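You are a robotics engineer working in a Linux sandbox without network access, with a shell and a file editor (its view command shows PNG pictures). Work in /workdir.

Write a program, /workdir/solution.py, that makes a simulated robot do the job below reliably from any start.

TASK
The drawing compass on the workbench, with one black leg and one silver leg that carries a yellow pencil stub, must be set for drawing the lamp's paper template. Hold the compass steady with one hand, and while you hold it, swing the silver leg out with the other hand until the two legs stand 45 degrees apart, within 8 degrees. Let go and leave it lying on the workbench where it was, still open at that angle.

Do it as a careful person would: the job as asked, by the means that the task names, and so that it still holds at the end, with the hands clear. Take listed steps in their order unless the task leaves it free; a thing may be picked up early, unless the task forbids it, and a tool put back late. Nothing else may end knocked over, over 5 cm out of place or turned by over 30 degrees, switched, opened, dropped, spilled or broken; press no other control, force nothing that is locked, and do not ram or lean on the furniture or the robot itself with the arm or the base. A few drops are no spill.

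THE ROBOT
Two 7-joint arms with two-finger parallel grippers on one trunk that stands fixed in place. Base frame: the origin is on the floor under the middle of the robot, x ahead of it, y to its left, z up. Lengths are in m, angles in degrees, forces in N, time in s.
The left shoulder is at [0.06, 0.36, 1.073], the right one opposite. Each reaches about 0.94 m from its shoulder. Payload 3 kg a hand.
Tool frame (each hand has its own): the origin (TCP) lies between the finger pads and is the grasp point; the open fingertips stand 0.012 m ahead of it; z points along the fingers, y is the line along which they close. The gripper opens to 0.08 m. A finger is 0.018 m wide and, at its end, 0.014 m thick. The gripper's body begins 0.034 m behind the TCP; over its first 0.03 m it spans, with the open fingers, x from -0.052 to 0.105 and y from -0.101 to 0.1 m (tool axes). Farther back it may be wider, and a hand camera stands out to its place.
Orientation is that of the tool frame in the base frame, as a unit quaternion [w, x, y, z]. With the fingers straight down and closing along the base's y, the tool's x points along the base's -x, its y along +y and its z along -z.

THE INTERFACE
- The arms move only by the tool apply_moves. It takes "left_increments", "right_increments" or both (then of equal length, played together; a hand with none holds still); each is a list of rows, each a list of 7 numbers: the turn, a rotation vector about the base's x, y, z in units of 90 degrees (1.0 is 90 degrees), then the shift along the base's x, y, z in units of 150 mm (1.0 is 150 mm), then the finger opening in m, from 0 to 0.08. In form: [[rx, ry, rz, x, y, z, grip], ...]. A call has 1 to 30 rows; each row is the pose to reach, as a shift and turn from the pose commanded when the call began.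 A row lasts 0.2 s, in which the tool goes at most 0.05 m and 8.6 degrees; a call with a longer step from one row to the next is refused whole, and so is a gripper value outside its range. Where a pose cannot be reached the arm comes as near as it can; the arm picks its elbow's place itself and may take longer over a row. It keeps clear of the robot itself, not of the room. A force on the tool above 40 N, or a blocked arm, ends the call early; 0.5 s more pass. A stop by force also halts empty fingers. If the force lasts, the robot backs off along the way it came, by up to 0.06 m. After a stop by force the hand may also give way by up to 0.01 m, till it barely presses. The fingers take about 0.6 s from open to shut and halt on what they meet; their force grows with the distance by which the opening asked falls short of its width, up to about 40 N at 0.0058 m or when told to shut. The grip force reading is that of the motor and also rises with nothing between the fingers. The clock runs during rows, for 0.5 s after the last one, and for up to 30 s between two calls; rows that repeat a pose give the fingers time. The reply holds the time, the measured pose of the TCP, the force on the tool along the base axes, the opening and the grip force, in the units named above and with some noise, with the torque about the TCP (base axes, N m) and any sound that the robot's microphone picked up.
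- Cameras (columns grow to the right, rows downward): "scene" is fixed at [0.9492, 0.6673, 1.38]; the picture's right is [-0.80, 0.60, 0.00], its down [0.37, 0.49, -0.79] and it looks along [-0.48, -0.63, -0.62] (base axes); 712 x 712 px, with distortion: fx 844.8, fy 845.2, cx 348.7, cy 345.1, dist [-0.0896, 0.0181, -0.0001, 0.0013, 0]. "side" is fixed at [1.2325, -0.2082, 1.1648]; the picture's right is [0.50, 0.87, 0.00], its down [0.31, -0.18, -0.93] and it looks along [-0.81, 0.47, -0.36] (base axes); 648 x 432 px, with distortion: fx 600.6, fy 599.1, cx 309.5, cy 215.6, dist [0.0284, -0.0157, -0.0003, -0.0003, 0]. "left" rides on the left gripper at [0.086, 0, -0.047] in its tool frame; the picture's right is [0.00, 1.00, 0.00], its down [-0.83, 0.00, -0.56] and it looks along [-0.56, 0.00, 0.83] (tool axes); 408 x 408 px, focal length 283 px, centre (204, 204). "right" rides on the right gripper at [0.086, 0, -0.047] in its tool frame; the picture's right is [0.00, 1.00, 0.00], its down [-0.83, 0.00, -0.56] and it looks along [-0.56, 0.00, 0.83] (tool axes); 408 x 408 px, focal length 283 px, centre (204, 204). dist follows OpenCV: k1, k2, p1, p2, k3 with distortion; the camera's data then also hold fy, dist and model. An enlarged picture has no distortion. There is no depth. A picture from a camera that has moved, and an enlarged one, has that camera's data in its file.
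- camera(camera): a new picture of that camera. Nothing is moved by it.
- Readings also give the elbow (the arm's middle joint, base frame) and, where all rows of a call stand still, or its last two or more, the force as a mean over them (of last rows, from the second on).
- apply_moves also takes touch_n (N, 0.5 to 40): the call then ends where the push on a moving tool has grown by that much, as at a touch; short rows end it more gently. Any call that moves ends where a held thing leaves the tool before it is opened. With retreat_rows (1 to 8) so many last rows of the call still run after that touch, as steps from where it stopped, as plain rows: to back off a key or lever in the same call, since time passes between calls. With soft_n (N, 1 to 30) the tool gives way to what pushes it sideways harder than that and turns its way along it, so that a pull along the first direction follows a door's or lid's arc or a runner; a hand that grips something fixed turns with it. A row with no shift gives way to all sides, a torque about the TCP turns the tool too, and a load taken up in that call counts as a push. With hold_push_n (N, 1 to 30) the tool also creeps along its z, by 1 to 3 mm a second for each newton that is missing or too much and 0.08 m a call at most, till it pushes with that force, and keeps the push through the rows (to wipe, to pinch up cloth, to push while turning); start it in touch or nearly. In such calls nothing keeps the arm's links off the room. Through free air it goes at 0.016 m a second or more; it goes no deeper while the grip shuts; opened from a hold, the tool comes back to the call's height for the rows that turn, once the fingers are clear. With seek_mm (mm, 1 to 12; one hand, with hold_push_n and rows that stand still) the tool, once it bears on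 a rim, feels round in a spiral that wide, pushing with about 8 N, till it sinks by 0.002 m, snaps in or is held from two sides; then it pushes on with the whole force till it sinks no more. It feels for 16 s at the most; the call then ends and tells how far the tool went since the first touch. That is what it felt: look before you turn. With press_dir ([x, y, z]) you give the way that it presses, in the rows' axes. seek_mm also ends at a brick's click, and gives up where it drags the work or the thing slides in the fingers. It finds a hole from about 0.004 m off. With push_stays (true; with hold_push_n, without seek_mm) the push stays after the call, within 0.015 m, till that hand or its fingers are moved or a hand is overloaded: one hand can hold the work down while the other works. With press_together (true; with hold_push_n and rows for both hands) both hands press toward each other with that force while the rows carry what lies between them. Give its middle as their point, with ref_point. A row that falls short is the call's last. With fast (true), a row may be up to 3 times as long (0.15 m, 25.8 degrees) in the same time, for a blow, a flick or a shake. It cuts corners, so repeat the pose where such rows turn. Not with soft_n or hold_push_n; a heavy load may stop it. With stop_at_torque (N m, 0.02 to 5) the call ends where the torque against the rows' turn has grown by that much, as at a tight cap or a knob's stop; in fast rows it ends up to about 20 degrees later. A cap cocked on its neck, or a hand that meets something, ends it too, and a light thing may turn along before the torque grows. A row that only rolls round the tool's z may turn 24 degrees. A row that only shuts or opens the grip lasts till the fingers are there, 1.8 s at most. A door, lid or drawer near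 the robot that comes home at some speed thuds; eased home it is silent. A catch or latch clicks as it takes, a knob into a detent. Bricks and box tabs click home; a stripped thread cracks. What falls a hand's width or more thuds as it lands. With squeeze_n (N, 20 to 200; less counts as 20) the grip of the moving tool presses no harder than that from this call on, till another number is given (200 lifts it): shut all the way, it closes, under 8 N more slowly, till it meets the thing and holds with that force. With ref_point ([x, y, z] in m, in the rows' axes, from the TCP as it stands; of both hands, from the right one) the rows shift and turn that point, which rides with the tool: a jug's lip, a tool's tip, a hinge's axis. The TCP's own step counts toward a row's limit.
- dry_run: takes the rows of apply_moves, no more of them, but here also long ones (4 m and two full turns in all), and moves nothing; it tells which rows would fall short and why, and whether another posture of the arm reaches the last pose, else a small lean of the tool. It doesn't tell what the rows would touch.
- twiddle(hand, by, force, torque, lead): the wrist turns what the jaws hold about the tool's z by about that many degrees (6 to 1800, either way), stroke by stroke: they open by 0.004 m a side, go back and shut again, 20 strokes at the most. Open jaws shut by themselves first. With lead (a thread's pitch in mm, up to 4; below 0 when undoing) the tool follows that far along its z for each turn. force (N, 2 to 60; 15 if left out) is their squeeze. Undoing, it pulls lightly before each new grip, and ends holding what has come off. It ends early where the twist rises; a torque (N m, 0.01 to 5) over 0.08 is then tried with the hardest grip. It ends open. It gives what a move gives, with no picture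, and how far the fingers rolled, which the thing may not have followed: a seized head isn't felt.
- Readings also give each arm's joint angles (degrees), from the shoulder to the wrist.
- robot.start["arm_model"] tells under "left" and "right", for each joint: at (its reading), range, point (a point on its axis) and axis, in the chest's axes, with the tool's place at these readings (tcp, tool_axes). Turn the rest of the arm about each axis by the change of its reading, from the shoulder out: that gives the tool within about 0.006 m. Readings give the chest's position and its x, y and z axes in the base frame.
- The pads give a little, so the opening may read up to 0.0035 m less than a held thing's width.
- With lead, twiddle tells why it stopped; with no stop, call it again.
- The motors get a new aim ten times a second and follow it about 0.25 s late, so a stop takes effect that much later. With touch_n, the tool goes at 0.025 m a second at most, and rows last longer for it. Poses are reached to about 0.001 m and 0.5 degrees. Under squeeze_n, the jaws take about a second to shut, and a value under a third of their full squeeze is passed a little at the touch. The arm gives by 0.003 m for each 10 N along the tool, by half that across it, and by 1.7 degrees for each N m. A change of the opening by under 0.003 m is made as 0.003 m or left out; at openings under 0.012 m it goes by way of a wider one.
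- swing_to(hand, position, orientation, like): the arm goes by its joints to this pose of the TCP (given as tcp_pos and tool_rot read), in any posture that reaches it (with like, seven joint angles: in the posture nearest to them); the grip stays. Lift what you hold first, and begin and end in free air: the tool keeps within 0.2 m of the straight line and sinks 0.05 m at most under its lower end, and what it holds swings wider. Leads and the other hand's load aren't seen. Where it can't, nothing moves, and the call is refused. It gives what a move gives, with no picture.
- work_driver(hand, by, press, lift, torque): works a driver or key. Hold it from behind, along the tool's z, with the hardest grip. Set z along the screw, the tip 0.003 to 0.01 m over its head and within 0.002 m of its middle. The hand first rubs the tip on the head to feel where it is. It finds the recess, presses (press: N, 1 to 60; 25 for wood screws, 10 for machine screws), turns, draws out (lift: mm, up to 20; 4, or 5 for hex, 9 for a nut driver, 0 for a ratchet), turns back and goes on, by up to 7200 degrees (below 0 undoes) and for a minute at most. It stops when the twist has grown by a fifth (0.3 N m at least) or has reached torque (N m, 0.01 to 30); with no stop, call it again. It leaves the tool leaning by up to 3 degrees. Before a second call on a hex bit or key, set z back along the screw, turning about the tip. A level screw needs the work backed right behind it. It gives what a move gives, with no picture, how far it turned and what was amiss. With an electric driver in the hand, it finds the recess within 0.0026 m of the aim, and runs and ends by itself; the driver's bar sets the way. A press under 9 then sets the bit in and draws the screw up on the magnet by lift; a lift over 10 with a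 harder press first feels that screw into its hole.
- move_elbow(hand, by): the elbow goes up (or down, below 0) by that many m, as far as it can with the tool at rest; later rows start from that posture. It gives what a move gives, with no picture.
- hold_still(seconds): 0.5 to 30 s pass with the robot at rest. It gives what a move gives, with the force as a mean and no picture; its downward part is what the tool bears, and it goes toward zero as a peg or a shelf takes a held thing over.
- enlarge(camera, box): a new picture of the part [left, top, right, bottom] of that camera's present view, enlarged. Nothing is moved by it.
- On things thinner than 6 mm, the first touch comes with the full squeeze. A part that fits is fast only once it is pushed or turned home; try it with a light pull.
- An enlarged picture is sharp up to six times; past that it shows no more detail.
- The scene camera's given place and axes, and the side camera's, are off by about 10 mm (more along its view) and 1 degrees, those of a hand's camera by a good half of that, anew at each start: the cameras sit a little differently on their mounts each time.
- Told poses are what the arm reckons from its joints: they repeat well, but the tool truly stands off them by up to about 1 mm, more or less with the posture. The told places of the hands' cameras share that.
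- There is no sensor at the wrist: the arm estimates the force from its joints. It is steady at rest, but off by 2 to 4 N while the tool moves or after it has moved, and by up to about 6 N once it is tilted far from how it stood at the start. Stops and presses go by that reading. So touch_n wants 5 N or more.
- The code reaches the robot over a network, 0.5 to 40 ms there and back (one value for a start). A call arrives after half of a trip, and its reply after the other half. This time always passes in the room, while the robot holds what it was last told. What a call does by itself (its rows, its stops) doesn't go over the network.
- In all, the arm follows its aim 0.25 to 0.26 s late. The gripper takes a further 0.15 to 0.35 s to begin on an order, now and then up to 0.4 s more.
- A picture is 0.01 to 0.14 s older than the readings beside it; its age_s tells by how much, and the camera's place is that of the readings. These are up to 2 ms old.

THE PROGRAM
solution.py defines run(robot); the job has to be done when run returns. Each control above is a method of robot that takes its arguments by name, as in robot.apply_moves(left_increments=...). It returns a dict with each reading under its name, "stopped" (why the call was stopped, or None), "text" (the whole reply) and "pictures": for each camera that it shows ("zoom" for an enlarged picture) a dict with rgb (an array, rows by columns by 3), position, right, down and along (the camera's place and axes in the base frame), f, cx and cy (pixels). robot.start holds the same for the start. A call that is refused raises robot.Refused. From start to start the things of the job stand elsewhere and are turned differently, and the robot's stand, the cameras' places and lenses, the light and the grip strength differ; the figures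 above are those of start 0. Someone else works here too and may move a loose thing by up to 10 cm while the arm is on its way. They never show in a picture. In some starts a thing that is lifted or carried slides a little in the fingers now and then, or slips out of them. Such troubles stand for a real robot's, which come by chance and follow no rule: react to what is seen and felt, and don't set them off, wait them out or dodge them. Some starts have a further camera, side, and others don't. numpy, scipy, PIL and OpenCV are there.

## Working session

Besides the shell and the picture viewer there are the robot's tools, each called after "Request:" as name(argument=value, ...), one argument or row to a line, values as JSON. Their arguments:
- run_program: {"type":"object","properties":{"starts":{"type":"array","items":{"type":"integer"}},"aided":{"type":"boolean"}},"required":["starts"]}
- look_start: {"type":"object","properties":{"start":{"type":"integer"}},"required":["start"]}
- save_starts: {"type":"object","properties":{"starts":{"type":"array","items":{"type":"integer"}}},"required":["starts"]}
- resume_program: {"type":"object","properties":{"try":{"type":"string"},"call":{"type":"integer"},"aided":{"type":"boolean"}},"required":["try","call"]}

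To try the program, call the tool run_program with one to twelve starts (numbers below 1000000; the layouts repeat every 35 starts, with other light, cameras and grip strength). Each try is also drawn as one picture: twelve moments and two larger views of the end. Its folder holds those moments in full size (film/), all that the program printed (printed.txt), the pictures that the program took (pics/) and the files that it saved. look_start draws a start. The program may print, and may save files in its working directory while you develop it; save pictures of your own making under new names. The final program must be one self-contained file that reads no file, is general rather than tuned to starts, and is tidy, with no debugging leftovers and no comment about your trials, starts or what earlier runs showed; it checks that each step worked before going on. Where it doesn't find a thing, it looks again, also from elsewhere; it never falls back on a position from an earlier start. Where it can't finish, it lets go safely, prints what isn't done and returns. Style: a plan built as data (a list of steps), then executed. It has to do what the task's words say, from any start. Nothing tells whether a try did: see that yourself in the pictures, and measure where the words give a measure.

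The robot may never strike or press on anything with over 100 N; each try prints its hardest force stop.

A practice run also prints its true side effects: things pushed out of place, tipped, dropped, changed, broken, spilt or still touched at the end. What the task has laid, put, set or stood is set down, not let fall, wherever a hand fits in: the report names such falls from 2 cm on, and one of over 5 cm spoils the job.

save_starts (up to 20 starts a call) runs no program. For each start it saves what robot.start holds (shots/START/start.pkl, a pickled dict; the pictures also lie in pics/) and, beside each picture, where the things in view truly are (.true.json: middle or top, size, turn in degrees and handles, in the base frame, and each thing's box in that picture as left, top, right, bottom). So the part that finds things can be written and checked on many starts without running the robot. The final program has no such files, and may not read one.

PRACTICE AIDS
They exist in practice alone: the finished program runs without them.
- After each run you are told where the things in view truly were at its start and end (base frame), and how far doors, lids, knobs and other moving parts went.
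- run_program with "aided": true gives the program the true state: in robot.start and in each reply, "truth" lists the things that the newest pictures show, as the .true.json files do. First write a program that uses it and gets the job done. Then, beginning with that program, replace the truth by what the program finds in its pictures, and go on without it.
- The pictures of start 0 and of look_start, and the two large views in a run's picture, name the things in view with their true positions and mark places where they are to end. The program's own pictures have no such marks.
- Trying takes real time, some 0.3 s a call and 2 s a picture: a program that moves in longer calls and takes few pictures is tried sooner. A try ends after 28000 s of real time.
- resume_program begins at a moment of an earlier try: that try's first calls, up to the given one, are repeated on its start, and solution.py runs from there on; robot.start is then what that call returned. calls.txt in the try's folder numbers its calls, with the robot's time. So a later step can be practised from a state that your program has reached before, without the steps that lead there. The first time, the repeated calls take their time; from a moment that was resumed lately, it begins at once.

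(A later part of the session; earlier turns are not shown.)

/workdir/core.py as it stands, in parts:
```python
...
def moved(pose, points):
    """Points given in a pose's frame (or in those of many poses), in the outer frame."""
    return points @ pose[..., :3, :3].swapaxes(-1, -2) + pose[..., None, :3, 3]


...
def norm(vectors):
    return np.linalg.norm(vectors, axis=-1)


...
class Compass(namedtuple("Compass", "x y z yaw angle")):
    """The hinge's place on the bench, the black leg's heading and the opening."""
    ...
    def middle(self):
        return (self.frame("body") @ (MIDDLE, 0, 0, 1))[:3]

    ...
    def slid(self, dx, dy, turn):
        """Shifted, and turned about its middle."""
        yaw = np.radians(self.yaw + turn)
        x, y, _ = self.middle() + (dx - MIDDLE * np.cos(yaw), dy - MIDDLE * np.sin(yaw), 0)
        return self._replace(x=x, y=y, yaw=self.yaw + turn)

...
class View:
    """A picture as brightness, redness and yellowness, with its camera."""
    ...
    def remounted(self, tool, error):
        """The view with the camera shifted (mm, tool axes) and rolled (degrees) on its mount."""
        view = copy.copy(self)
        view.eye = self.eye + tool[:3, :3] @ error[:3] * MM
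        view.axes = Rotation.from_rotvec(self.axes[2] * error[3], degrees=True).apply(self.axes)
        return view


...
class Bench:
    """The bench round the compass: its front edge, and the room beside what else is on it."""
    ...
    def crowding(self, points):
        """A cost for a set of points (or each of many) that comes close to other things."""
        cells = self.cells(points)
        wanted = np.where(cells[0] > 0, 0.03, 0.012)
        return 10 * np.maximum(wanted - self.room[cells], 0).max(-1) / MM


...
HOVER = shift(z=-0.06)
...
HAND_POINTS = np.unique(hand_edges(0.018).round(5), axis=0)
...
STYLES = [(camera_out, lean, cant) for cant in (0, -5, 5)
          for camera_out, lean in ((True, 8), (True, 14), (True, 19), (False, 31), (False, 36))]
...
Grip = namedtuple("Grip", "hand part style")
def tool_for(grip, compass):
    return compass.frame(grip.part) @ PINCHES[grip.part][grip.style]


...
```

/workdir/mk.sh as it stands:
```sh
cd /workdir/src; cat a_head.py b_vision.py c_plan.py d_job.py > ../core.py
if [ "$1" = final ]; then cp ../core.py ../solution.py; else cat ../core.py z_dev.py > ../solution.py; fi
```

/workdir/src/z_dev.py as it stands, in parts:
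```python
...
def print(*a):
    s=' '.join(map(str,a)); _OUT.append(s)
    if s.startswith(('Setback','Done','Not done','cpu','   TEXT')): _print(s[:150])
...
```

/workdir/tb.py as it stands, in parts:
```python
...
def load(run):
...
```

```bash
cd /workdir && sh mk.sh final && grep -n "angle, prying, twist, push" solution.py && grep -E "^survey|^plan|Setback|retreat|TEXT|stopped|dry" runs/046_start461/dev.txt | cut -c1-330; ls runs/046_start461 runs/046_start461/film; cat runs/046_start461/printed.txt | cut -c1-200
```

```text
1187:        angle, prying, twist, push = start.angle, 0.0, 4.0, PUSH if way > 0 else -PUSH / 2
survey (0.785 0.173 157 12) err [-1.1, -1.4, 1.1, -0.1, -0.3] edge 0.609 0.0 inside 0.186 things 12090 t 42.6
plan [('take', 'l:leg:out19'), ('slide', '(0.645 0.133 137 12)', 'l:leg:out19'), ('take', 'r:body:out14'), ('seat', 'r:body:out14'), ('swing', 'l:leg:out19'), ('secure', 'r:body:out14', 'l:leg:out19'), ('leave', 'right'), ('slide', '(0.785 0.173 165 45)', 'l:leg:out19'), ('leave', 'left')]
   stopped: stopped in row 6 (right hand): the force on the tool changed by as much as was asked; the commanded pose now lies on the row's line, as far along as the tool got
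    grope True [-1.7  2.5  0. ] [1.9, 0.8, 2.4] stopped in row 6 (right hand): the force on the tool changed by as much as was asked; the commanded pose now lies on the row's line, as far along as the tool got 0.0088
survey (0.793 0.175 167 58) err [-1.8, -0.5, 0.6, -0.5, 0.0] edge 0.612 0.0 inside 0.21 things 11615 t 151.3
plan [('take', 'l:leg:out19'), ('slide', '(0.613 0.175 137 58)', 'l:leg:out19'), ('take', 'r:body:out19'), ('seat', 'r:body:out19'), ('swing', 'l:leg:out19'), ('secure', 'r:body:out19', 'l:leg:out19'), ('leave', 'right'), ('slide', '(0.785 0.173 165 45)', 'l:leg:out19'), ('leave', 'left')]
   stopped: stopped in row 6 (right hand): the force on the tool changed by as much as was asked; the commanded pose now lies on the row's line, as far along as the tool got
    grope True [-4.7  3.3  0.1] [0.0, -0.7, -0.3] stopped in row 6 (right hand): the force on the tool changed by as much as was asked; the commanded pose now lies on the row's line, as far along as the tool got 0.0095
Setback: the hold on the stem gives too much.
retreat [('leave', 'right'), ('leave', 'left')]
survey (0.616 0.173 140 58) err [-6.6, -3.6, 0.5, -0.2, -0.1] edge 0.585 0.0 inside 0.067 things 8883 t 255.8
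plan [('take', 'l:leg:out19'), ('take', 'r:body:out19'), ('seat', 'r:body:out19'), ('swing', 'l:leg:out19'), ('secure', 'r:body:out19', 'l:leg:out19'), ('leave', 'right'), ('slide', '(0.785 0.173 165 45)', 'l:leg:out19'), ('leave', 'left')]
   stopped: stopped in row 7 (right hand): the force on the tool changed by as much as was asked; the commanded pose now lies on the row's line, as far along as the tool got
    grope True [-6.1  4.8  0.5] [2.3, -0.4, 0.3] stopped in row 7 (right hand): the force on the tool changed by as much as was asked; the commanded pose now lies on the row's line, as far along as the tool got 0.0095
Setback: the hold on the stem gives too much.
retreat [('leave', 'right'), ('leave', 'left')]
survey (0.608 0.172 145 58) err [-5.6, -1.7, 0.6, 0.2, -0.1] edge 0.583 0.0 inside 0.061 things 8847 t 343.2
plan [('take', 'l:leg:out19'), ('slide', '(0.608 0.172 135 58)', 'l:leg:out19'), ('take', 'r:body:out19'), ('seat', 'r:body:out19'), ('swing', 'l:leg:out19'), ('secure', 'r:body:out19', 'l:leg:out19'), ('leave', 'right'), ('slide', '(0.785 0.173 165 45)', 'l:leg:out19'), ('leave', 'left')]
survey (0.792 0.162 177 58) err [-3.7, 1.3, 0.5, -0.2, 0.2] edge 0.615 0.0 inside 0.203 things 12385 t 438.1
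plan [('take', 'l:leg:out19'), ('slide', '(0.612 0.122 147 58)', 'l:leg:out19'), ('take', 'r:body:out19'), ('seat', 'r:body:out19'), ('swing', 'l:leg:out19'), ('secure', 'r:body:out19', 'l:leg:out19'), ('leave', 'right'), ('slide', '(0.785 0.173 165 45)', 'l:leg:out19'), ('leave', 'left')]
   stopped: stopped in row 7 (right hand): the force on the tool changed by as much as was asked; the commanded pose now lies on the row's line, as far along as the tool got
    grope True [-6.   3.5  0.4] [3.2, -0.3, 0.8] stopped in row 7 (right hand): the force on the tool changed by as much as was asked; the commanded pose now lies on the row's line, as far along as the tool got 0.0095
Setback: the hold on the stem gives too much.
retreat [('leave', 'right'), ('leave', 'left')]
survey (0.616 0.126 143 57) err [-5.5, -1.4, 0.7, 0.3, -0.4] edge 0.583 0.0 inside 0.069 things 8774 t 537.6
plan [('take', 'r:body:out19'), ('take', 'l:leg:out19'), ('seat', 'r:body:out19'), ('swing', 'l:leg:out19'), ('secure', 'r:body:out19', 'l:leg:out19'), ('leave', 'right'), ('slide', '(0.785 0.173 165 45)', 'l:leg:out19'), ('leave', 'left')]
   stopped: stopped in row 8 (right hand): the held thing left the tool; the commanded pose is now the measured one
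Setback: a move ended early (stopped in row 8 (right hand): the held thing left the tool; the commanded pose is now the measured one).
retreat [('leave', 'right'), ('leave', 'left')]
survey (0.588 0.116 152 58) err [-4.1, -1.0, 0.0, 0.1, 0.0] edge 0.582 0.0 inside 0.039 things 7908 t 621.8
plan [('take', 'r:body:out19'), ('take', 'l:leg:out19'), ('seat', 'r:body:out19'), ('swing', 'l:leg:out19'), ('secure', 'r:body:out19', 'l:leg:out19'), ('leave', 'right'), ('slide', '(0.785 0.173 165 45)', 'l:leg:out19'), ('leave', 'left')]
   stopped: stopped in row 8 (left hand): the held thing left the tool; the commanded pose is now the measured one
Setback: a move ended early (stopped in row 8 (left hand): the held thing left the tool; the commanded pose is now the measured one).
retreat [('leave', 'left'), ('slide', '(0.585 0.122 152 37)', 'r:body:out19'), ('leave', 'right')]
survey (0.587 0.123 152 58) err [-4.4, -0.3, 0.0, 0.1, -0.0] edge 0.584 0.0 inside 0.037 things 8654 t 707.2
plan [('take', 'r:body:out19'), ('take', 'l:leg:out19'), ('seat', 'r:body:out19'), ('swing', 'l:leg:out19'), ('secure', 'r:body:out19', 'l:leg:out19'), ('leave', 'right'), ('slide', '(0.785 0.173 165 45)', 'l:leg:out19'), ('leave', 'left')]
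   stopped: stopped in row 7 (right hand): the force on the tool changed by as much as was asked; the commanded pose now lies on the row's line, as far along as the tool got
    grope True [-6.8  2.6  0.1] [3.7, -2.3, 0.9] stopped in row 7 (right hand): the force on the tool changed by as much as was asked; the commanded pose now lies on the row's line, as far along as the tool got 0.0091
Setback: the hold on the stem gives too much.
retreat [('leave', 'left'), ('leave', 'right')]
survey (0.578 0.127 151 58) err [-5.1, -0.2, 0.0, 0.2, -0.3] edge 0.584 0.0 inside 0.029 things 8792 t 792.5
plan [('take', 'r:body:out19'), ('take', 'l:leg:out19'), ('seat', 'r:body:out19'), ('swing', 'l:leg:out19'), ('secure', 'r:body:out19', 'l:leg:out19'), ('leave', 'right'), ('slide', '(0.785 0.173 165 45)', 'l:leg:out19'), ('leave', 'left')]
   stopped: stopped in row 6 (right hand): the force on the tool changed by as much as was asked; the commanded pose now lies on the row's line, as far along as the tool got
    grope True [-4.5  2.4 -0.2] [2.1, 0.2, 0.3] stopped in row 6 (right hand): the force on the tool changed by as much as was asked; the commanded pose now lies on the row's line, as far along as the tool got 0.0091
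Setback: the hold on the stem gives too much.
retreat [('leave', 'left'), ('slide', '(0.584 0.132 151 56)', 'r:body:out19'), ('leave', 'right')]
survey (0.583 0.131 152 59) err [-3.9, -0.8, -0.2, 0.2, -0.2] edge 0.583 0.0 inside 0.035 things 8771 t 877.4
plan [('take', 'l:leg:out14'), ('slide', '(0.785 0.173 165 45)', 'l:leg:out14'), ('leave', 'left')]
   stopped: stopped in row 3 (left hand): the force on the tool changed by as much as was asked; the commanded pose now lies on the row's line, as far along as the tool got
Setback: a move ended early (stopped in row 3 (left hand): the force on the tool changed by as much as was asked; the commanded pose now lies on the row's line, as far along as the tool got).
retreat [('leave', 'left')]
survey (0.585 0.131 152 59) err [-5.5, -0.6, 0.5, 0.3, -0.3] edge 0.583 0.0 inside 0.036 things 8697 t 915.3
plan [('take', 'l:leg:in36'), ('slide', '(0.785 0.173 157 45)', 'l:leg:in36'), ('leave', 'left')]
survey (0.788 0.165 158 59) err [-4.2, -0.6, 0.5, -0.1, -0.0] edge 0.616 0.0 inside 0.206 things 10868 t 965.7
plan []
runs/046_start461:
calls.txt
dev.txt
film
film.png
log.pkl
pics
printed.txt
solution.py

runs/046_start461/film:
00_0s.png
01_48s.png
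02_73s.png
03_111s.png
04_172s.png
05_218s.png
06_312s.png
07_390s.png
08_545s.png
09_753s.png
10_835s.png
11_966s.png
Setback: the hold on the stem gives too much.
Setback: the hold on the stem gives too much.
Setback: the hold on the stem gives too much.
Setback: a move ended early (stopped in row 8 (right hand): the held thing left the tool; the commanded pose is now the measured one).
Setback: a move ended early (stopped in row 8 (left hand): the held thing left the tool; the commanded pose is now the measured one).
Setback: the hold on the stem gives too much.
Setback: the hold on the stem gives too much.
Setback: a move ended early (stopped in row 3 (left hand): the force on the tool changed by as much as was asked; the commanded pose now lies on the r
Not done: the compass lies in its place, open at 59 degrees of the 45 wanted.
cpu 119
```

View /workdir/runs/046_start461/film.png

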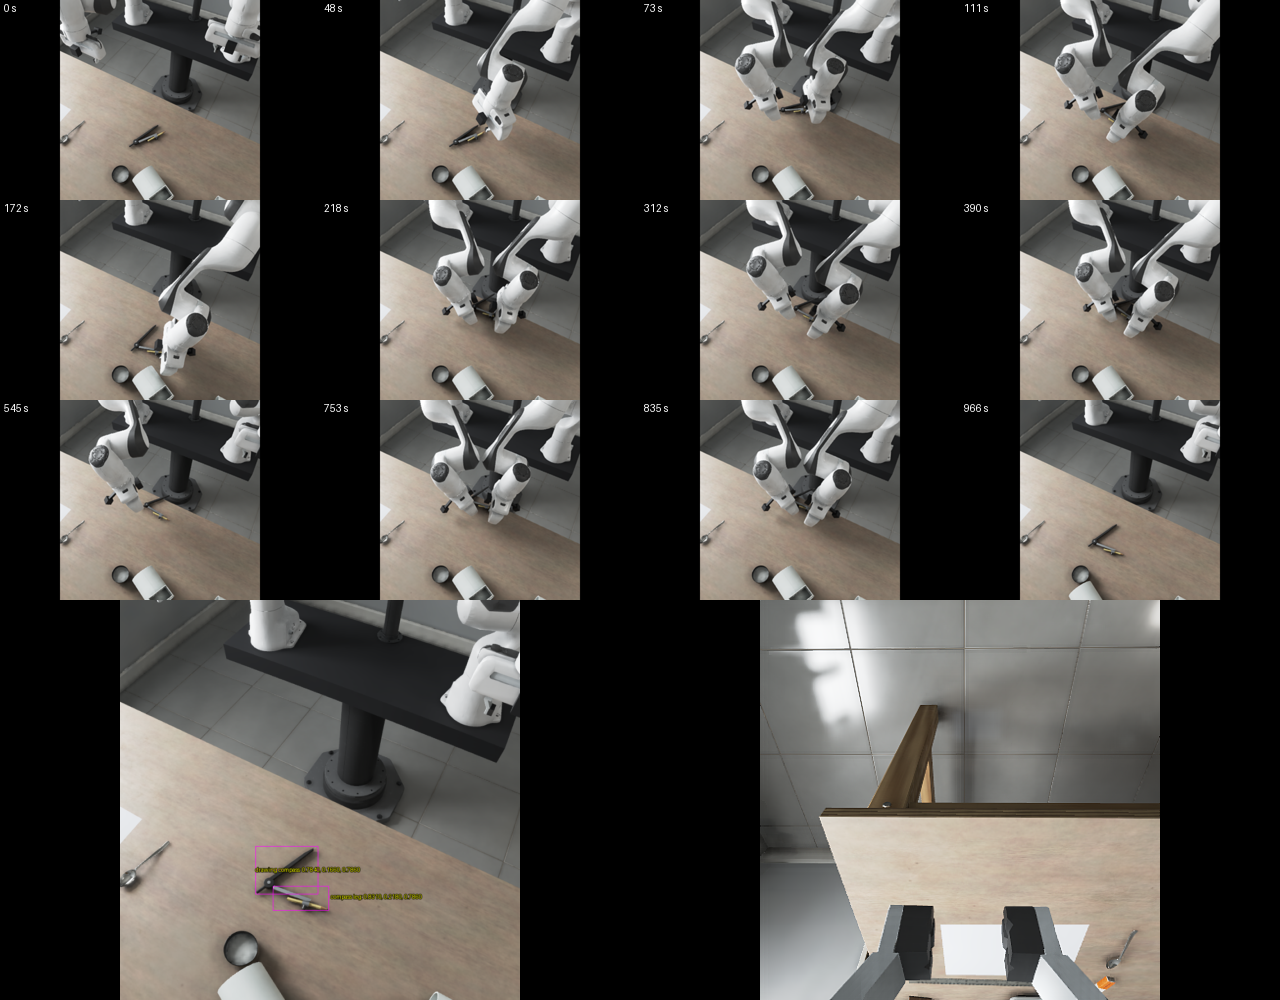

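```bash
cd /workdir && cat > tlamp.py <<'EOF'
import pickle,sys,numpy as np
import matplotlib
EOF
cat > tlamp.py <<'EOF'
import pickle,sys,numpy as np,cv2
from core import *
log=pickle.load(open('runs/046_start461/log.pkl','rb'))
def surveys(log):
    looks=[]; pic=None
    for e in log:
        if e[0]=='pic':
            if e[1]=='zoom':
                vs=[View(p).remounted(l[2],looks[-1][1][5]) for p,l in looks[-3:]][::-1]
                yield vs,Compass(*e[3])
            pic=e[2]
        elif e[0]=='look': looks.append((pic,e))
S=list(surveys(log)); print(len(S))
lamp=np.array([0.958,0.31]); tiles=[]
for k in (0,len(S)-2):
    vs,c=S[k]; b=Bench(vs,c)
    near=(norm(b.things[:,:2]-lamp)<0.08)&(b.things[:,2]>0.8)
    goal=Compass(0,0,c.z,157,45); goal=goal.slid(*(np.array([0.785,0.173])-goal.middle()[:2]),0)
    g=Grip('left','leg',STYLES.index((False,36,0)))
    print(k,np.round(c.middle(),3),'lamp points',near.sum(),'crowding of in36 at home',b.crowding(moved(tool_for(g,goal),HAND_POINTS)),b.crowding(moved(tool_for(g,goal)@HOVER,HAND_POINTS)))
    tiles.append(np.clip(np.exp(vs[0].light)/3-15,0,255).astype(np.uint8))
cv2.imwrite('pics/lamp_views.png',np.hstack(tiles))
EOF
python3 tlamp.py
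```

```text
12
0 [0.784 0.172 0.78 ] lamp points 1743 crowding of in36 at home 8.452405257734947 0.0
10 [0.58  0.133 0.78 ] lamp points 299 crowding of in36 at home 0.0 0.0
```

View /workdir/pics/lamp_views.png

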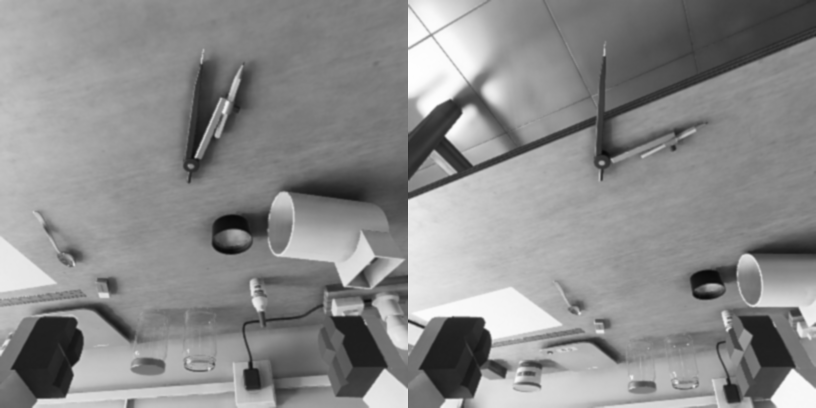

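```bash
cd /workdir && ls && wc -l src/*.py && cat src/a_head.py src/b_vision.py
```

```text
body.py
bundle.py
core.py
h.py
mk.sh
mont.py
pics
rect.py
rs.sh
runs
shots
solution.py
solution_024.py
solution_027.py
solution_final.py
src
src_009
src_010
src_018
src_021
src_034
start0
summ.py
sw.py
t1.py
t2.py
t3.py
t4.py
tb.py
tc.py
tdry.py
te.py
te2.py
te3.py
tf.py
th.py
th2.py
tl.py
tlamp.py
tm.py
tp.py
tp2.py
tq.py
ts.py
tu.py
tu2.py
tu3.py
tu4.py
tv.py
tw.py
tx.py
ty.py
tz.py
tz2.py
tz3.py
undefined.py
vis.py
x_dry.py
x_gap.py
x_hold.py
x_look.py
x_push.py
  157 src/a_head.py
  369 src/b_vision.py
  324 src/c_plan.py
  438 src/d_job.py
    7 src/y_perturb.py
   78 src/z_dev.py
 1373 total
"""Open a drawing compass to 45 degrees with two hands.

One hand pinches the stem behind the hub and holds it still; the other pinches
the pencil on the silver leg and swings it about the hinge. Where both hands
can't get at the compass as it lies, the first one slides it over the bench to
where they can, and the last one slides it back.

The work goes in rounds: look, build a list of steps, carry them out. A step
that fails ends the round with both hands clear, and the next round looks anew.
Lengths are in m, angles in degrees; poses are 4 x 4 matrices in the base frame.
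"""
import copy
import itertools
from collections import namedtuple

import cv2
import numpy as np
from scipy.ndimage import distance_transform_edt, map_coordinates
from scipy.spatial.transform import Rotation

GOAL = 45.0
MM = 0.001
UP = np.array([0.0, 0.0, 1.0])
SHOULDER = {"left": np.array([0.06, 0.36, 1.073]), "right": np.array([0.06, -0.36, 1.073])}
OTHER = {"left": "right", "right": "left"}


class Setback(Exception):
    """A step didn't work out."""


# ---------------------------------------------------------------- geometry

def shift(x=0.0, y=0.0, z=0.0):
    pose = np.eye(4)
    pose[:3, 3] = x, y, z
    return pose


def turned(rotation):
    pose = np.eye(4)
    pose[:3, :3] = rotation.as_matrix()
    return pose


def spin(axis, degrees):
    return turned(Rotation.from_euler(axis, degrees, degrees=True))


def rotation_of(pose):
    return Rotation.from_matrix(pose[:3, :3])


def moved(pose, points):
    """Points given in a pose's frame (or in those of many poses), in the outer frame."""
    return points @ pose[..., :3, :3].swapaxes(-1, -2) + pose[..., None, :3, 3]


def wrap(degrees):
    return (degrees + 180) % 360 - 180


def norm(vectors):
    return np.linalg.norm(vectors, axis=-1)


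# ------------------------------------------------------------- the compass

def rod(start, end, radius, end_radius=None, sides=12):
    start, end = np.array(start, float), np.array(end, float)
    axis = (end - start) / norm(end - start)
    across = np.cross(axis, UP) if abs(axis[2]) < 0.9 else np.array([1.0, 0.0, 0.0])
    around = np.arange(sides) * 2 * np.pi / sides
    ring = np.outer(np.cos(around), across) + np.outer(np.sin(around), np.cross(axis, across))
    return np.vstack([start + radius * ring, end + (end_radius or radius) * ring]) * MM


def bar(corners):
    return np.array([(x, y, z) for x, y in corners for z in (2.7, 9.9)]) * MM


PENCIL_SLANT = 4.9


def on_pencil(x, outward=0.0):
    """The point of the pencil's axis at x along the silver leg, in mm."""
    slope = np.tan(np.radians(PENCIL_SLANT))
    return np.array([x + outward * slope, -16.4 + slope * (x - 46) - outward, 6.0])


# Convex pieces as (part, look, corners). Each part has its origin on the bench
# under the hinge, and x along its leg; the "body" is the one with the black leg.
PIECES = [
    ("body", "dark", rod((0, 0, 0), (0, 0, 11.6), 10.6, sides=24)),
    ("body", "dark", rod((-31.6, 0, 6), (-8, 0, 6), 2.9)),
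    ("body", "dark", bar([(5, 0.5), (5, 8.8), (98.6, 8.8), (98.6, 2.7), (120.6, 3.9), (120.6, 5.8)])),
    ("leg", "silver", bar([(12.5, -1), (12.5, -9), (93.8, -9.8), (93.8, -1.2)])),
    ("leg", "yellow", rod(on_pencil(47.7), on_pencil(115.2), 3.9)),
    ("leg", "wood", rod(on_pencil(115.2), on_pencil(129.2), 3.9, 0.3)),
    ("leg", "silver", rod(on_pencil(79.4), on_pencil(93.3), 5.8)),
    ("leg", "dark", rod(on_pencil(85.8), on_pencil(85.8, 12.8), 3.6)),
]
SKELETON = {
    "body": np.linspace((-30, 0, 6), (135, 5, 6), 23) * MM,
    "leg": np.vstack([np.linspace((10, -5, 6), (90, -5, 6), 11),
                      np.linspace(on_pencil(48), on_pencil(130), 11), on_pencil(86, 12)]) * MM,
}
FEET = np.array([(0, 0, 0), on_pencil(86)]) * MM
MIDDLE = 51.5 * MM
MASSES = {"body": (0.53, (0.029, 0.002, 0.0)), "leg": (0.47, (0.067, -0.011, 0.0))}


class Compass(namedtuple("Compass", "x y z yaw angle")):
    """The hinge's place on the bench, the black leg's heading and the opening."""

    def frame(self, part):
        return shift(*self[:3]) @ spin("z", self.yaw - (self.angle if part == "leg" else 0.0))

    def points(self, points, on_leg):
        return np.where(on_leg[:, None], moved(self.frame("leg"), points), moved(self.frame("body"), points))

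    def skeleton(self):
        return np.vstack([moved(self.frame(part), points) for part, points in SKELETON.items()])

    def middle(self):
        return (self.frame("body") @ (MIDDLE, 0, 0, 1))[:3]

    def balance_point(self):
        return sum(mass * self.frame(part) @ (*at, 1) for part, (mass, at) in MASSES.items())[:3]

    def slid(self, dx, dy, turn):
        """Shifted, and turned about its middle."""
        yaw = np.radians(self.yaw + turn)
        x, y, _ = self.middle() + (dx - MIDDLE * np.cos(yaw), dy - MIDDLE * np.sin(yaw), 0)
        return self._replace(x=x, y=y, yaw=self.yaw + turn)

    def twisted(self, by):
        """With the leg turned on about the pencil's front end."""
        x, y, *_ = self.frame("leg") @ (0, 0.109 * np.radians(by), 0, 1)
        return self._replace(x=x, y=y, angle=self.angle + by)

    def pushed(self, by):
        """Shifted along the silver leg, hinge first."""
        x, y, *_ = self.frame("leg") @ (-by, 0, 0, 1)
        return self._replace(x=x, y=y)

    def offset(self, other):
        """How far the other one's middle lies away, and by how much it is turned."""
        return norm((other.middle() - self.middle())[:2]), abs(wrap(other.yaw - self.yaw))

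    def way_to(self, other, count):
        """So many stages of the motion to the other one, both ends included."""
        dx, dy, _ = other.middle() - self.middle()
        return [self.slid(t * dx, t * dy, t * wrap(other.yaw - self.yaw))
                ._replace(angle=self.angle + t * (other.angle - self.angle))
                for t in np.linspace(0, 1, count)]


# ---------------------------------------------------------------- pictures

class View:
    """A picture as brightness, redness and yellowness, with its camera."""

    def __init__(self, picture):
        self.eye = np.array(picture["position"], float)
        self.axes = np.array([picture["right"], picture["down"], picture["along"]], float)
        self.focal = np.array([picture["f"], picture.get("fy", picture["f"])])
        self.centre = np.array([picture["cx"], picture["cy"]]) - 0.5
        self.dist = picture.get("dist")
        r, g, b = np.moveaxis(cv2.GaussianBlur(np.asarray(picture["rgb"], np.float32), (0, 0), 0.8), -1, 0)
        total = r + g + b + 45
        self.light, self.red, self.yellow = np.log(total), (r - b) / total, (2 * g - r - b) / total
        self.size = np.array(total.shape[::-1])
        self.blinds = []

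    def project(self, points):
        seen = (points - self.eye) @ self.axes.T
        x, y = np.moveaxis(seen[..., :2] / np.maximum(seen[..., 2:], MM), -1, 0)
        if self.dist is not None:
            k1, k2, p1, p2, k3 = self.dist
            r = np.minimum(x * x + y * y, 1.0)
            gain = 1 + k1 * r + k2 * r ** 2 + k3 * r ** 3
            x, y = (x * gain + 2 * p1 * x * y + p2 * (r + 2 * x * x),
                    y * gain + 2 * p2 * x * y + p1 * (r + 2 * y * y))
        return np.stack([x, y], -1) * self.focal + self.centre

    def on_level(self, pixels, z):
        """Where the rays of these pixels meet the height z (hand cameras only)."""
        rays = (pixels - self.centre) / self.focal @ self.axes[:2] + self.axes[2]
        return self.eye + rays * ((z - self.eye[2]) / rays[..., 2])[..., None]

    def covers(self, pixels):
        return np.all((pixels >= 3) & (pixels < self.size - 4), -1)

    def sees(self, points):
        """Which points are in the picture and not behind one of its blinds (pose, box corners)."""
        free = self.covers(self.project(points))
        for pose, low, high in self.blinds:
            eye = moved(np.linalg.inv(pose), self.eye[None])
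            rays = moved(np.linalg.inv(pose), points)[:, None] - eye + 1e-9
            a, b = (low - eye) / rays, (high - eye) / rays
            enter, leave = np.minimum(a, b).max(-1), np.maximum(a, b).min(-1)
            free &= ~((enter < np.minimum(leave, 1)) & (leave > 0)).any(-1)
        return free

    def pixels_per_mm(self, points):
        return self.focal[0] * MM / norm(points - self.eye)

    def from_above(self, image, points):
        pixels = self.project(points).astype(np.float32)
        return cv2.remap(image, pixels, None, cv2.INTER_LINEAR, borderMode=cv2.BORDER_REPLICATE), self.covers(pixels)

    def remounted(self, tool, error):
        """The view with the camera shifted (mm, tool axes) and rolled (degrees) on its mount."""
        view = copy.copy(self)
        view.eye = self.eye + tool[:3, :3] @ error[:3] * MM
        view.axes = Rotation.from_rotvec(self.axes[2] * error[3], degrees=True).apply(self.axes)
        return view


def sample(image, pixels):
    return map_coordinates(image, [pixels[..., 1], pixels[..., 0]], order=1, mode="nearest")


def grid(centre, half, cell):
    steps = np.arange(-half, half + cell / 2, cell)
    return np.stack([*np.meshgrid(steps, steps, indexing="ij"), np.zeros((len(steps),) * 2)], -1) + centre


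def steepest_rise(profiles, steps):
    """Where each profile rises most, the middle being preferred, and by how much."""
    rise, at = profiles[:, 4:] - profiles[:, :-4], steps[2:-2]
    peak = np.argmax(rise * np.exp(-0.5 * (at / at[-1]) ** 2), 1).clip(1, len(at) - 2)
    before, top, after = (rise[np.arange(len(peak)), peak + k] for k in (-1, 0, 1))
    between = np.clip(0.5 * (before - after) / np.minimum(before - 2 * top + after, -1e-9), -1, 1)
    return at[peak] + between * (at[1] - at[0]), top


def robust_step(slopes, misses, weights, tolerance, stiffness, pull):
    """The least-squares step that explains the misses, little heeding outliers, with a prior."""
    step = np.zeros(slopes.shape[1])
    for _ in range(6):
        trust = weights / (1 + ((misses - slopes @ step) / tolerance) ** 2)
        step = np.linalg.solve(slopes.T @ (slopes * trust[:, None]) + np.diag(stiffness),
                               slopes.T @ (trust * misses) + stiffness * pull)
    return step


# Edges of a dark finger pad (x, y, z in mm, in the tool frame with the jaws shut),
# each with the direction in the picture in which it gets brighter.
PAD = np.array(
    [(6.45, y, 11.7, 0, -1) for y in (2, 3.5, 5, 6.5, 8)]
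    + [(-10.95, y, -3.75, 0, 1) for y in (2, 3.5, 5)]
    + [(x, y, 12.05, -1, 0)
       for x, y in ((4.05, -0.6), (2.55, -0.5), (1.05, 0), (-4.95, -0.45), (-6.45, -0.3), (-7.95, 0))]
    + [(-10.95, 0.4, z, -1, 0) for z in (9.6, 8.1, 0.1, -1.9)])
PAD_NORMALS = np.vstack([PAD[:, 3:], PAD[:, 3:] * (-1, 1)])


class Mount:
    """How a hand's camera truly sits, judged by where it sees that hand's finger pads."""

    SHIFTS = np.array(list(itertools.product(np.arange(-20.0, 21.0), repeat=3)))

    def __init__(self):
        self.votes, self.shots, self.error = 0.0, [], np.zeros(4)

    def learn(self, view, tool, width):
        pad = PAD[:, :3] * MM + (0, width / 2, 0)
        pads = moved(tool, np.vstack([pad, pad * (1, -1, 1)]))
        across = PAD_NORMALS * view.pixels_per_mm(pads.mean(0))
        pixels = view.project(pads - (self.SHIFTS @ tool[:3, :3].T * MM)[:, None])
        rise = sample(view.light, pixels + across) - sample(view.light, pixels - across)
        self.votes += (np.clip(rise, -0.3, 0.3) * view.covers(pixels)).mean(1)
        self.shots.append((view, tool, pads, across))
        self.error = np.append(self.SHIFTS[self.votes.argmax()], 0)
        for reach in (1.6, 1.2, 0.8):
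            slopes, misses, weights = map(np.concatenate, zip(*(self.compare(*shot, reach) for shot in self.shots)))
            self.error += robust_step(slopes, misses, weights, 0.3 * reach, np.array([1e-3, 1e-3, 1e-3, 0.1]), 0)

    def compare(self, view, tool, pads, across, reach):
        pixels = view.remounted(tool, self.error).project(pads)
        steps = np.arange(-reach - 0.4, reach + 0.41, 0.2)
        profiles = np.exp(sample(view.light, pixels[:, None] + steps[:, None] * across[:, None]) / 2)
        misses, rise = steepest_rise(profiles, steps)
        nudged = [view.remounted(tool, self.error + nudge).project(pads) for nudge in np.eye(4)]
        slopes = [((there - pixels) * across).sum(1) / norm(across) ** 2 for there in nudged]
        return np.transpose(slopes), misses, np.clip(rise / 1.5, 0, 1) * view.covers(pixels)


# ----------------------------------------------------- finding the compass

CELL = 2.5 * MM
TURN = 4


def stencils(pieces):
    """For each heading: the pieces from above, less a ring round them."""
    made = []
    for yaw in range(0, 360, TURN):
        fine = np.zeros((500, 500), np.uint8)
        for corners in pieces:
            flat = moved(spin("z", yaw), corners)[:, 1::-1] / CELL * 4 + 249.5
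            cv2.fillConvexPoly(fine, cv2.convexHull(flat.round().astype(np.int32)), 255)
        shape = cv2.resize(fine, (125, 125), interpolation=cv2.INTER_AREA).astype(np.float32)
        ring = cv2.dilate(shape, np.ones((9, 9))) - cv2.dilate(shape, np.ones((5, 5)))
        made.append(shape / shape.sum() - 0.7 * ring / ring.sum())
    return made


BODY_STENCILS = stencils([corners for part, _, corners in PIECES if part == "body"])
PENCIL_STENCILS = stencils([corners for _, look, corners in PIECES if look == "yellow"])


def search(view, centre, half):
    """The best match of a dark body and a yellow pencil on the level of centre, as (score, compass)."""
    def matches(image, floor, span, full, shapes):
        flat, seen = view.from_above(image, points)
        flat = np.clip((flat - floor) / span * 255, 0, 255).astype(np.uint8)
        contrast = (flat.astype(np.float32) - cv2.medianBlur(flat, 27)) * span / 255
        marks = np.clip(contrast / full, 0, 1) * seen
        return np.maximum([cv2.filter2D(marks, -1, shape, borderType=cv2.BORDER_CONSTANT) for shape in shapes], 0)

    points = grid(centre + 6 * MM * UP, half, CELL)
    body = matches(view.light, 3.5, 3.5, -0.6, BODY_STENCILS)
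    pencil = matches(view.yellow, -0.2, 0.5, 0.06, PENCIL_STENCILS)
    openings = np.arange(80 // TURN)
    score = pencil.copy()
    for opening in openings[1:]:
        np.maximum(score, np.roll(pencil, opening, 0), out=score)
    score *= body
    heading, i, j = np.unravel_index(score.argmax(), score.shape)
    angle = TURN * pencil[heading - openings, i, j].argmax()
    return score.max(), Compass(*points[i, j, :2], centre[2], float(TURN * heading), float(angle))


Outline = namedtuple("Outline", "points on_leg normals looks")


def outline(view, compass):
    """Points every 2 mm along the compass's outline as the view shows it, each in its part's frame."""
    hulls = []
    for part, _, corners in PIECES:
        pixels = view.project(moved(compass.frame(part), corners)).astype(np.float32)
        order = cv2.convexHull(pixels, returnPoints=False)[:, 0]
        hulls.append((corners[order], pixels[order]))
    scale = view.pixels_per_mm(compass.middle())
    rows = []
    for (part, look, _), (corners, pixels) in zip(PIECES, hulls):
        others = [other for _, other in hulls if other is not pixels]
        for i in range(len(corners) * (look != "wood")):
            side = pixels[i] - pixels[i - 1]
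            count = int(norm(corners[i] - corners[i - 1]).clip(0, norm(side) / scale * MM) / (2 * MM) + 0.6)
            normal = np.array([side[1], -side[0]]) / (norm(side) + 1e-9)
            normal *= np.sign(normal @ (pixels[i] - pixels.mean(0)))
            for t in (np.arange(count) + 0.5) / max(count, 1):
                beside = (pixels[i - 1] + t * side + 0.7 * scale * normal).tolist()
                if all(cv2.pointPolygonTest(other, beside, True) < -0.6 * scale for other in others):
                    rows.append((corners[i - 1] + t * (corners[i] - corners[i - 1]), part == "leg", normal, look))
    return Outline(*map(np.array, zip(*rows)))


STEP = np.array([MM, MM, MM, 0.5, 0.5])
Match = namedtuple("Match", "slopes misses weights looks")


def match(view, compass, reach):
    """How far (mm) the edges in the view lie off the compass's outline, and how a STEP would change that."""
    line = outline(view, compass)
    points = compass.points(line.points, line.on_leg)
    pixels, scale = view.project(points), view.pixels_per_mm(points)
    spacing = max(0.35, 0.6 / scale.mean())
    steps = np.arange(-int(reach / spacing) - 3, int(reach / spacing) + 4) * spacing
    across = pixels[:, None] + steps[:, None] * (line.normals * scale[:, None])[:, None]
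    light, red, yellow = (sample(image, across) for image in (view.light, view.red, view.yellow))
    looks = line.looks[:, None]
    profiles = np.select([looks == "dark", looks == "yellow"], [light / 0.15 + red / 0.06, -yellow / 0.02], red / 0.02)
    misses, rise = steepest_rise(profiles, steps)
    nudged = [view.project(Compass(*(compass + nudge)).points(line.points, line.on_leg)) for nudge in np.diag(STEP)]
    slopes = [((there - pixels) * line.normals).sum(1) / scale for there in nudged]
    seen = view.sees(points)
    return Match(np.transpose(slopes)[seen], misses[seen], np.clip(rise, 0, 1)[seen], line.looks[seen])


def fit(views, guess, doubt):
    """Fit the outline to the views; doubt tells how far each figure of the guess may be off.

    Returns the share of the outline that is borne out, and the compass.
    """
    def matches(reach):
        return Match(*map(np.concatenate, zip(*(match(view, compass, reach) for view in views))))

    compass = guess
    for reach in (7, 5, 3.5, 2.5, 1.5, 1.2):
        slopes, misses, weights, looks = matches(reach)
        step = robust_step(slopes, misses, weights * np.where(looks == "silver", 0.4, 1), 0.3 * reach,
                           (STEP / doubt) ** 2, np.subtract(guess, compass) / STEP)
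        compass = Compass(*(compass + step * STEP))
    _, misses, weights, looks = matches(2.5)
    hits = (np.abs(misses) < 1) & (weights > 0.6)
    return np.mean([hits[looks == look].sum() / max(30, np.sum(looks == look)) for look in ("dark", "yellow")]), compass


DARK_SPOTS = np.vstack([np.linspace((-28, 0, 7), (-7, 0, 7), 7), np.linspace((14, 5, 7), (108, 5, 7), 20)]) * MM
YELLOW_SPOTS = np.array([on_pencil(x) for x in (*range(52, 78, 4), *range(97, 114, 3))]) * MM


def colouring(view, compass):
    """From 0 to 1: how much darker than the bench the body is, and the pencil yellower."""
    def share(image, part, spots, full):
        pixels = view.project(moved(compass.frame(part), spots))
        contrast = sample(image, pixels) - np.median(sample(image, around))
        return np.mean(np.clip(contrast / full, 0, 1) * view.covers(pixels))

    around = view.project(grid(compass.middle(), 0.09, 0.015))
    return share(view.light, "body", DARK_SPOTS, -1.0) * share(view.yellow, "leg", YELLOW_SPOTS, 0.08)


def find(views, centre, half, heights):
    """Search the first view on several levels; returns the match that all views bear out best, with its score.

    The black leg is tried at several turns, as it may be mistaken for a shadow.
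    """
    found = sorted((search(views[0], np.array([*centre[:2], z]), half) for z in heights), reverse=True)
    best = 0.3, None
    for (_, rough), turn in itertools.product(found[:3], (0, -4, 4, -8, 8, 13)):
        guess = rough._replace(yaw=rough.yaw + turn, angle=rough.angle + turn)
        edges, compass = fit(views, guess, np.array([0.1, 0.1, 0.02, 30, 30]))
        score = (edges + np.mean([colouring(view, compass) for view in views])) / 2
        if score > best[0] and -3 < compass.angle < 80:
            best = score, compass
    return best


# --------------------------------------------------------------- the bench

def front_edge(view, compass):
    """The longest step in colour before the compass, as a point on it and the way into the bench.

    The bench's front face makes two such steps; the inner one is the top's edge.
    The end of the view counts as a faint step, so that no unseen bench is relied on.
    """
    best = 0.0, compass.middle() - (0.1, 0, 0), np.array([1.0, 0.0, 0.0])
    for slant in sorted(np.arange(-15, 15.1, 1.5), key=abs):
        pose = shift(*compass.middle()) @ spin("z", slant)
        points = moved(pose, grid(np.zeros(3), 0.3, CELL)[:130])
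        (light, seen), (red, _) = (view.from_above(image, points) for image in (view.light, view.red))
        seen = seen[4:] & seen[:-4]
        rows, steps = np.flatnonzero(seen.sum(1) > 60), np.zeros(len(seen))
        for row in rows:
            steps[row] = sum(abs(np.median((image[row + 4] - image[row])[seen[row]])) / unit
                             for image, unit in ((light, 0.3), (red, 0.04)))
        steps[rows[:1]] = np.maximum(steps[rows[:1]], 0.7)
        if steps.max() > best[0]:
            row = np.flatnonzero(steps[:steps.argmax() + 16] > 0.55 * steps.max())[-1]
            best = steps.max(), points[row + 1, 120], pose[:3, 0]
    return best[1:]


def relief(views, level):
    """Points on the edges that the first view shows, their heights found by matching the other views.

    Edges are changes of colour and sharp changes of brightness, which leaves shadows out.
    """
    def marks(view):
        sharp = view.light - cv2.GaussianBlur(view.light, (0, 0), 2)
        return np.dstack([sharp, 5 * cv2.GaussianBlur(view.red, (0, 0), 0.7)])

    def slopes(image):
        return np.dstack([cv2.Sobel(image, -1, 1, 0), cv2.Sobel(image, -1, 0, 1)]) / 8

    def patch(vectors):
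        return cv2.blur(np.abs(vectors).sum(-1), (7, 7))

    first, *others = views
    pixels = np.dstack(np.meshgrid(*map(np.arange, first.size)))
    own = slopes(marks(first))
    heights = level + np.arange(-0.004, 0.17, 0.004)
    misfit = np.zeros((len(heights), *first.light.shape), np.float32)
    for other in others:
        image = marks(other)
        for k, z in enumerate(heights):
            warped, seen = other.from_above(image, first.on_level(pixels, z))
            theirs = slopes(warped)
            misfit[k] += np.where(seen, patch(own - theirs) / (patch(own) + patch(theirs) + 1e-6), 1) / len(others)
    sure = (norm(own) > max(0.035, 4 * np.median(norm(own)))) & (misfit.min(0) < 0.36)
    sure &= cv2.blur(sure.astype(np.float32), (15, 15)) > 0.1
    return first.on_level(pixels[sure], heights[misfit.argmin(0)[sure]])


class Bench:
    """The bench round the compass: its front edge, and the room beside what else is on it."""

    CELL, HALF, LAYER = 0.005, 0.5, 0.02

    def __init__(self, views, compass):
        def off_compass(points):
            return norm(points[:, None] - compass.skeleton()).min(1)

        self.edge, self.inward = front_edge(views[-1], compass)
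        self.corner = compass.middle() - (self.HALF, self.HALF, 0)
        things = relief(views, compass.z)
        # What is seen in line with the compass belongs to it, whatever height was matched.
        in_line = views[0].on_level(views[0].project(things), compass.z + 6 * MM)
        own = (off_compass(things) < 0.02) | (off_compass(in_line) < 0.015)
        self.things = things[~own & (self.inside(things) > 0.015)]
        layer, i, j = self.cells(self.things + 0.015 * UP)
        tops = np.full((int(2 * self.HALF / self.CELL),) * 2, -1)
        tops[0, 0] = 10
        np.maximum.at(tops, (i, j), layer)
        self.room = np.array([distance_transform_edt(tops < k) * self.CELL for k in range(11)])

    def cells(self, points):
        i, j, layer = np.moveaxis((points - self.corner) / (self.CELL, self.CELL, self.LAYER), -1, 0).astype(int)
        last = int(2 * self.HALF / self.CELL) - 1
        return layer.clip(0, 10), i.clip(0, last), j.clip(0, last)

    def inside(self, points):
        return (points - self.edge) @ self.inward

    def crowding(self, points):
        """A cost for a set of points (or each of many) that comes close to other things."""
        cells = self.cells(points)
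        wanted = np.where(cells[0] > 0, 0.03, 0.012)
        return 10 * np.maximum(wanted - self.room[cells], 0).max(-1) / MM
```

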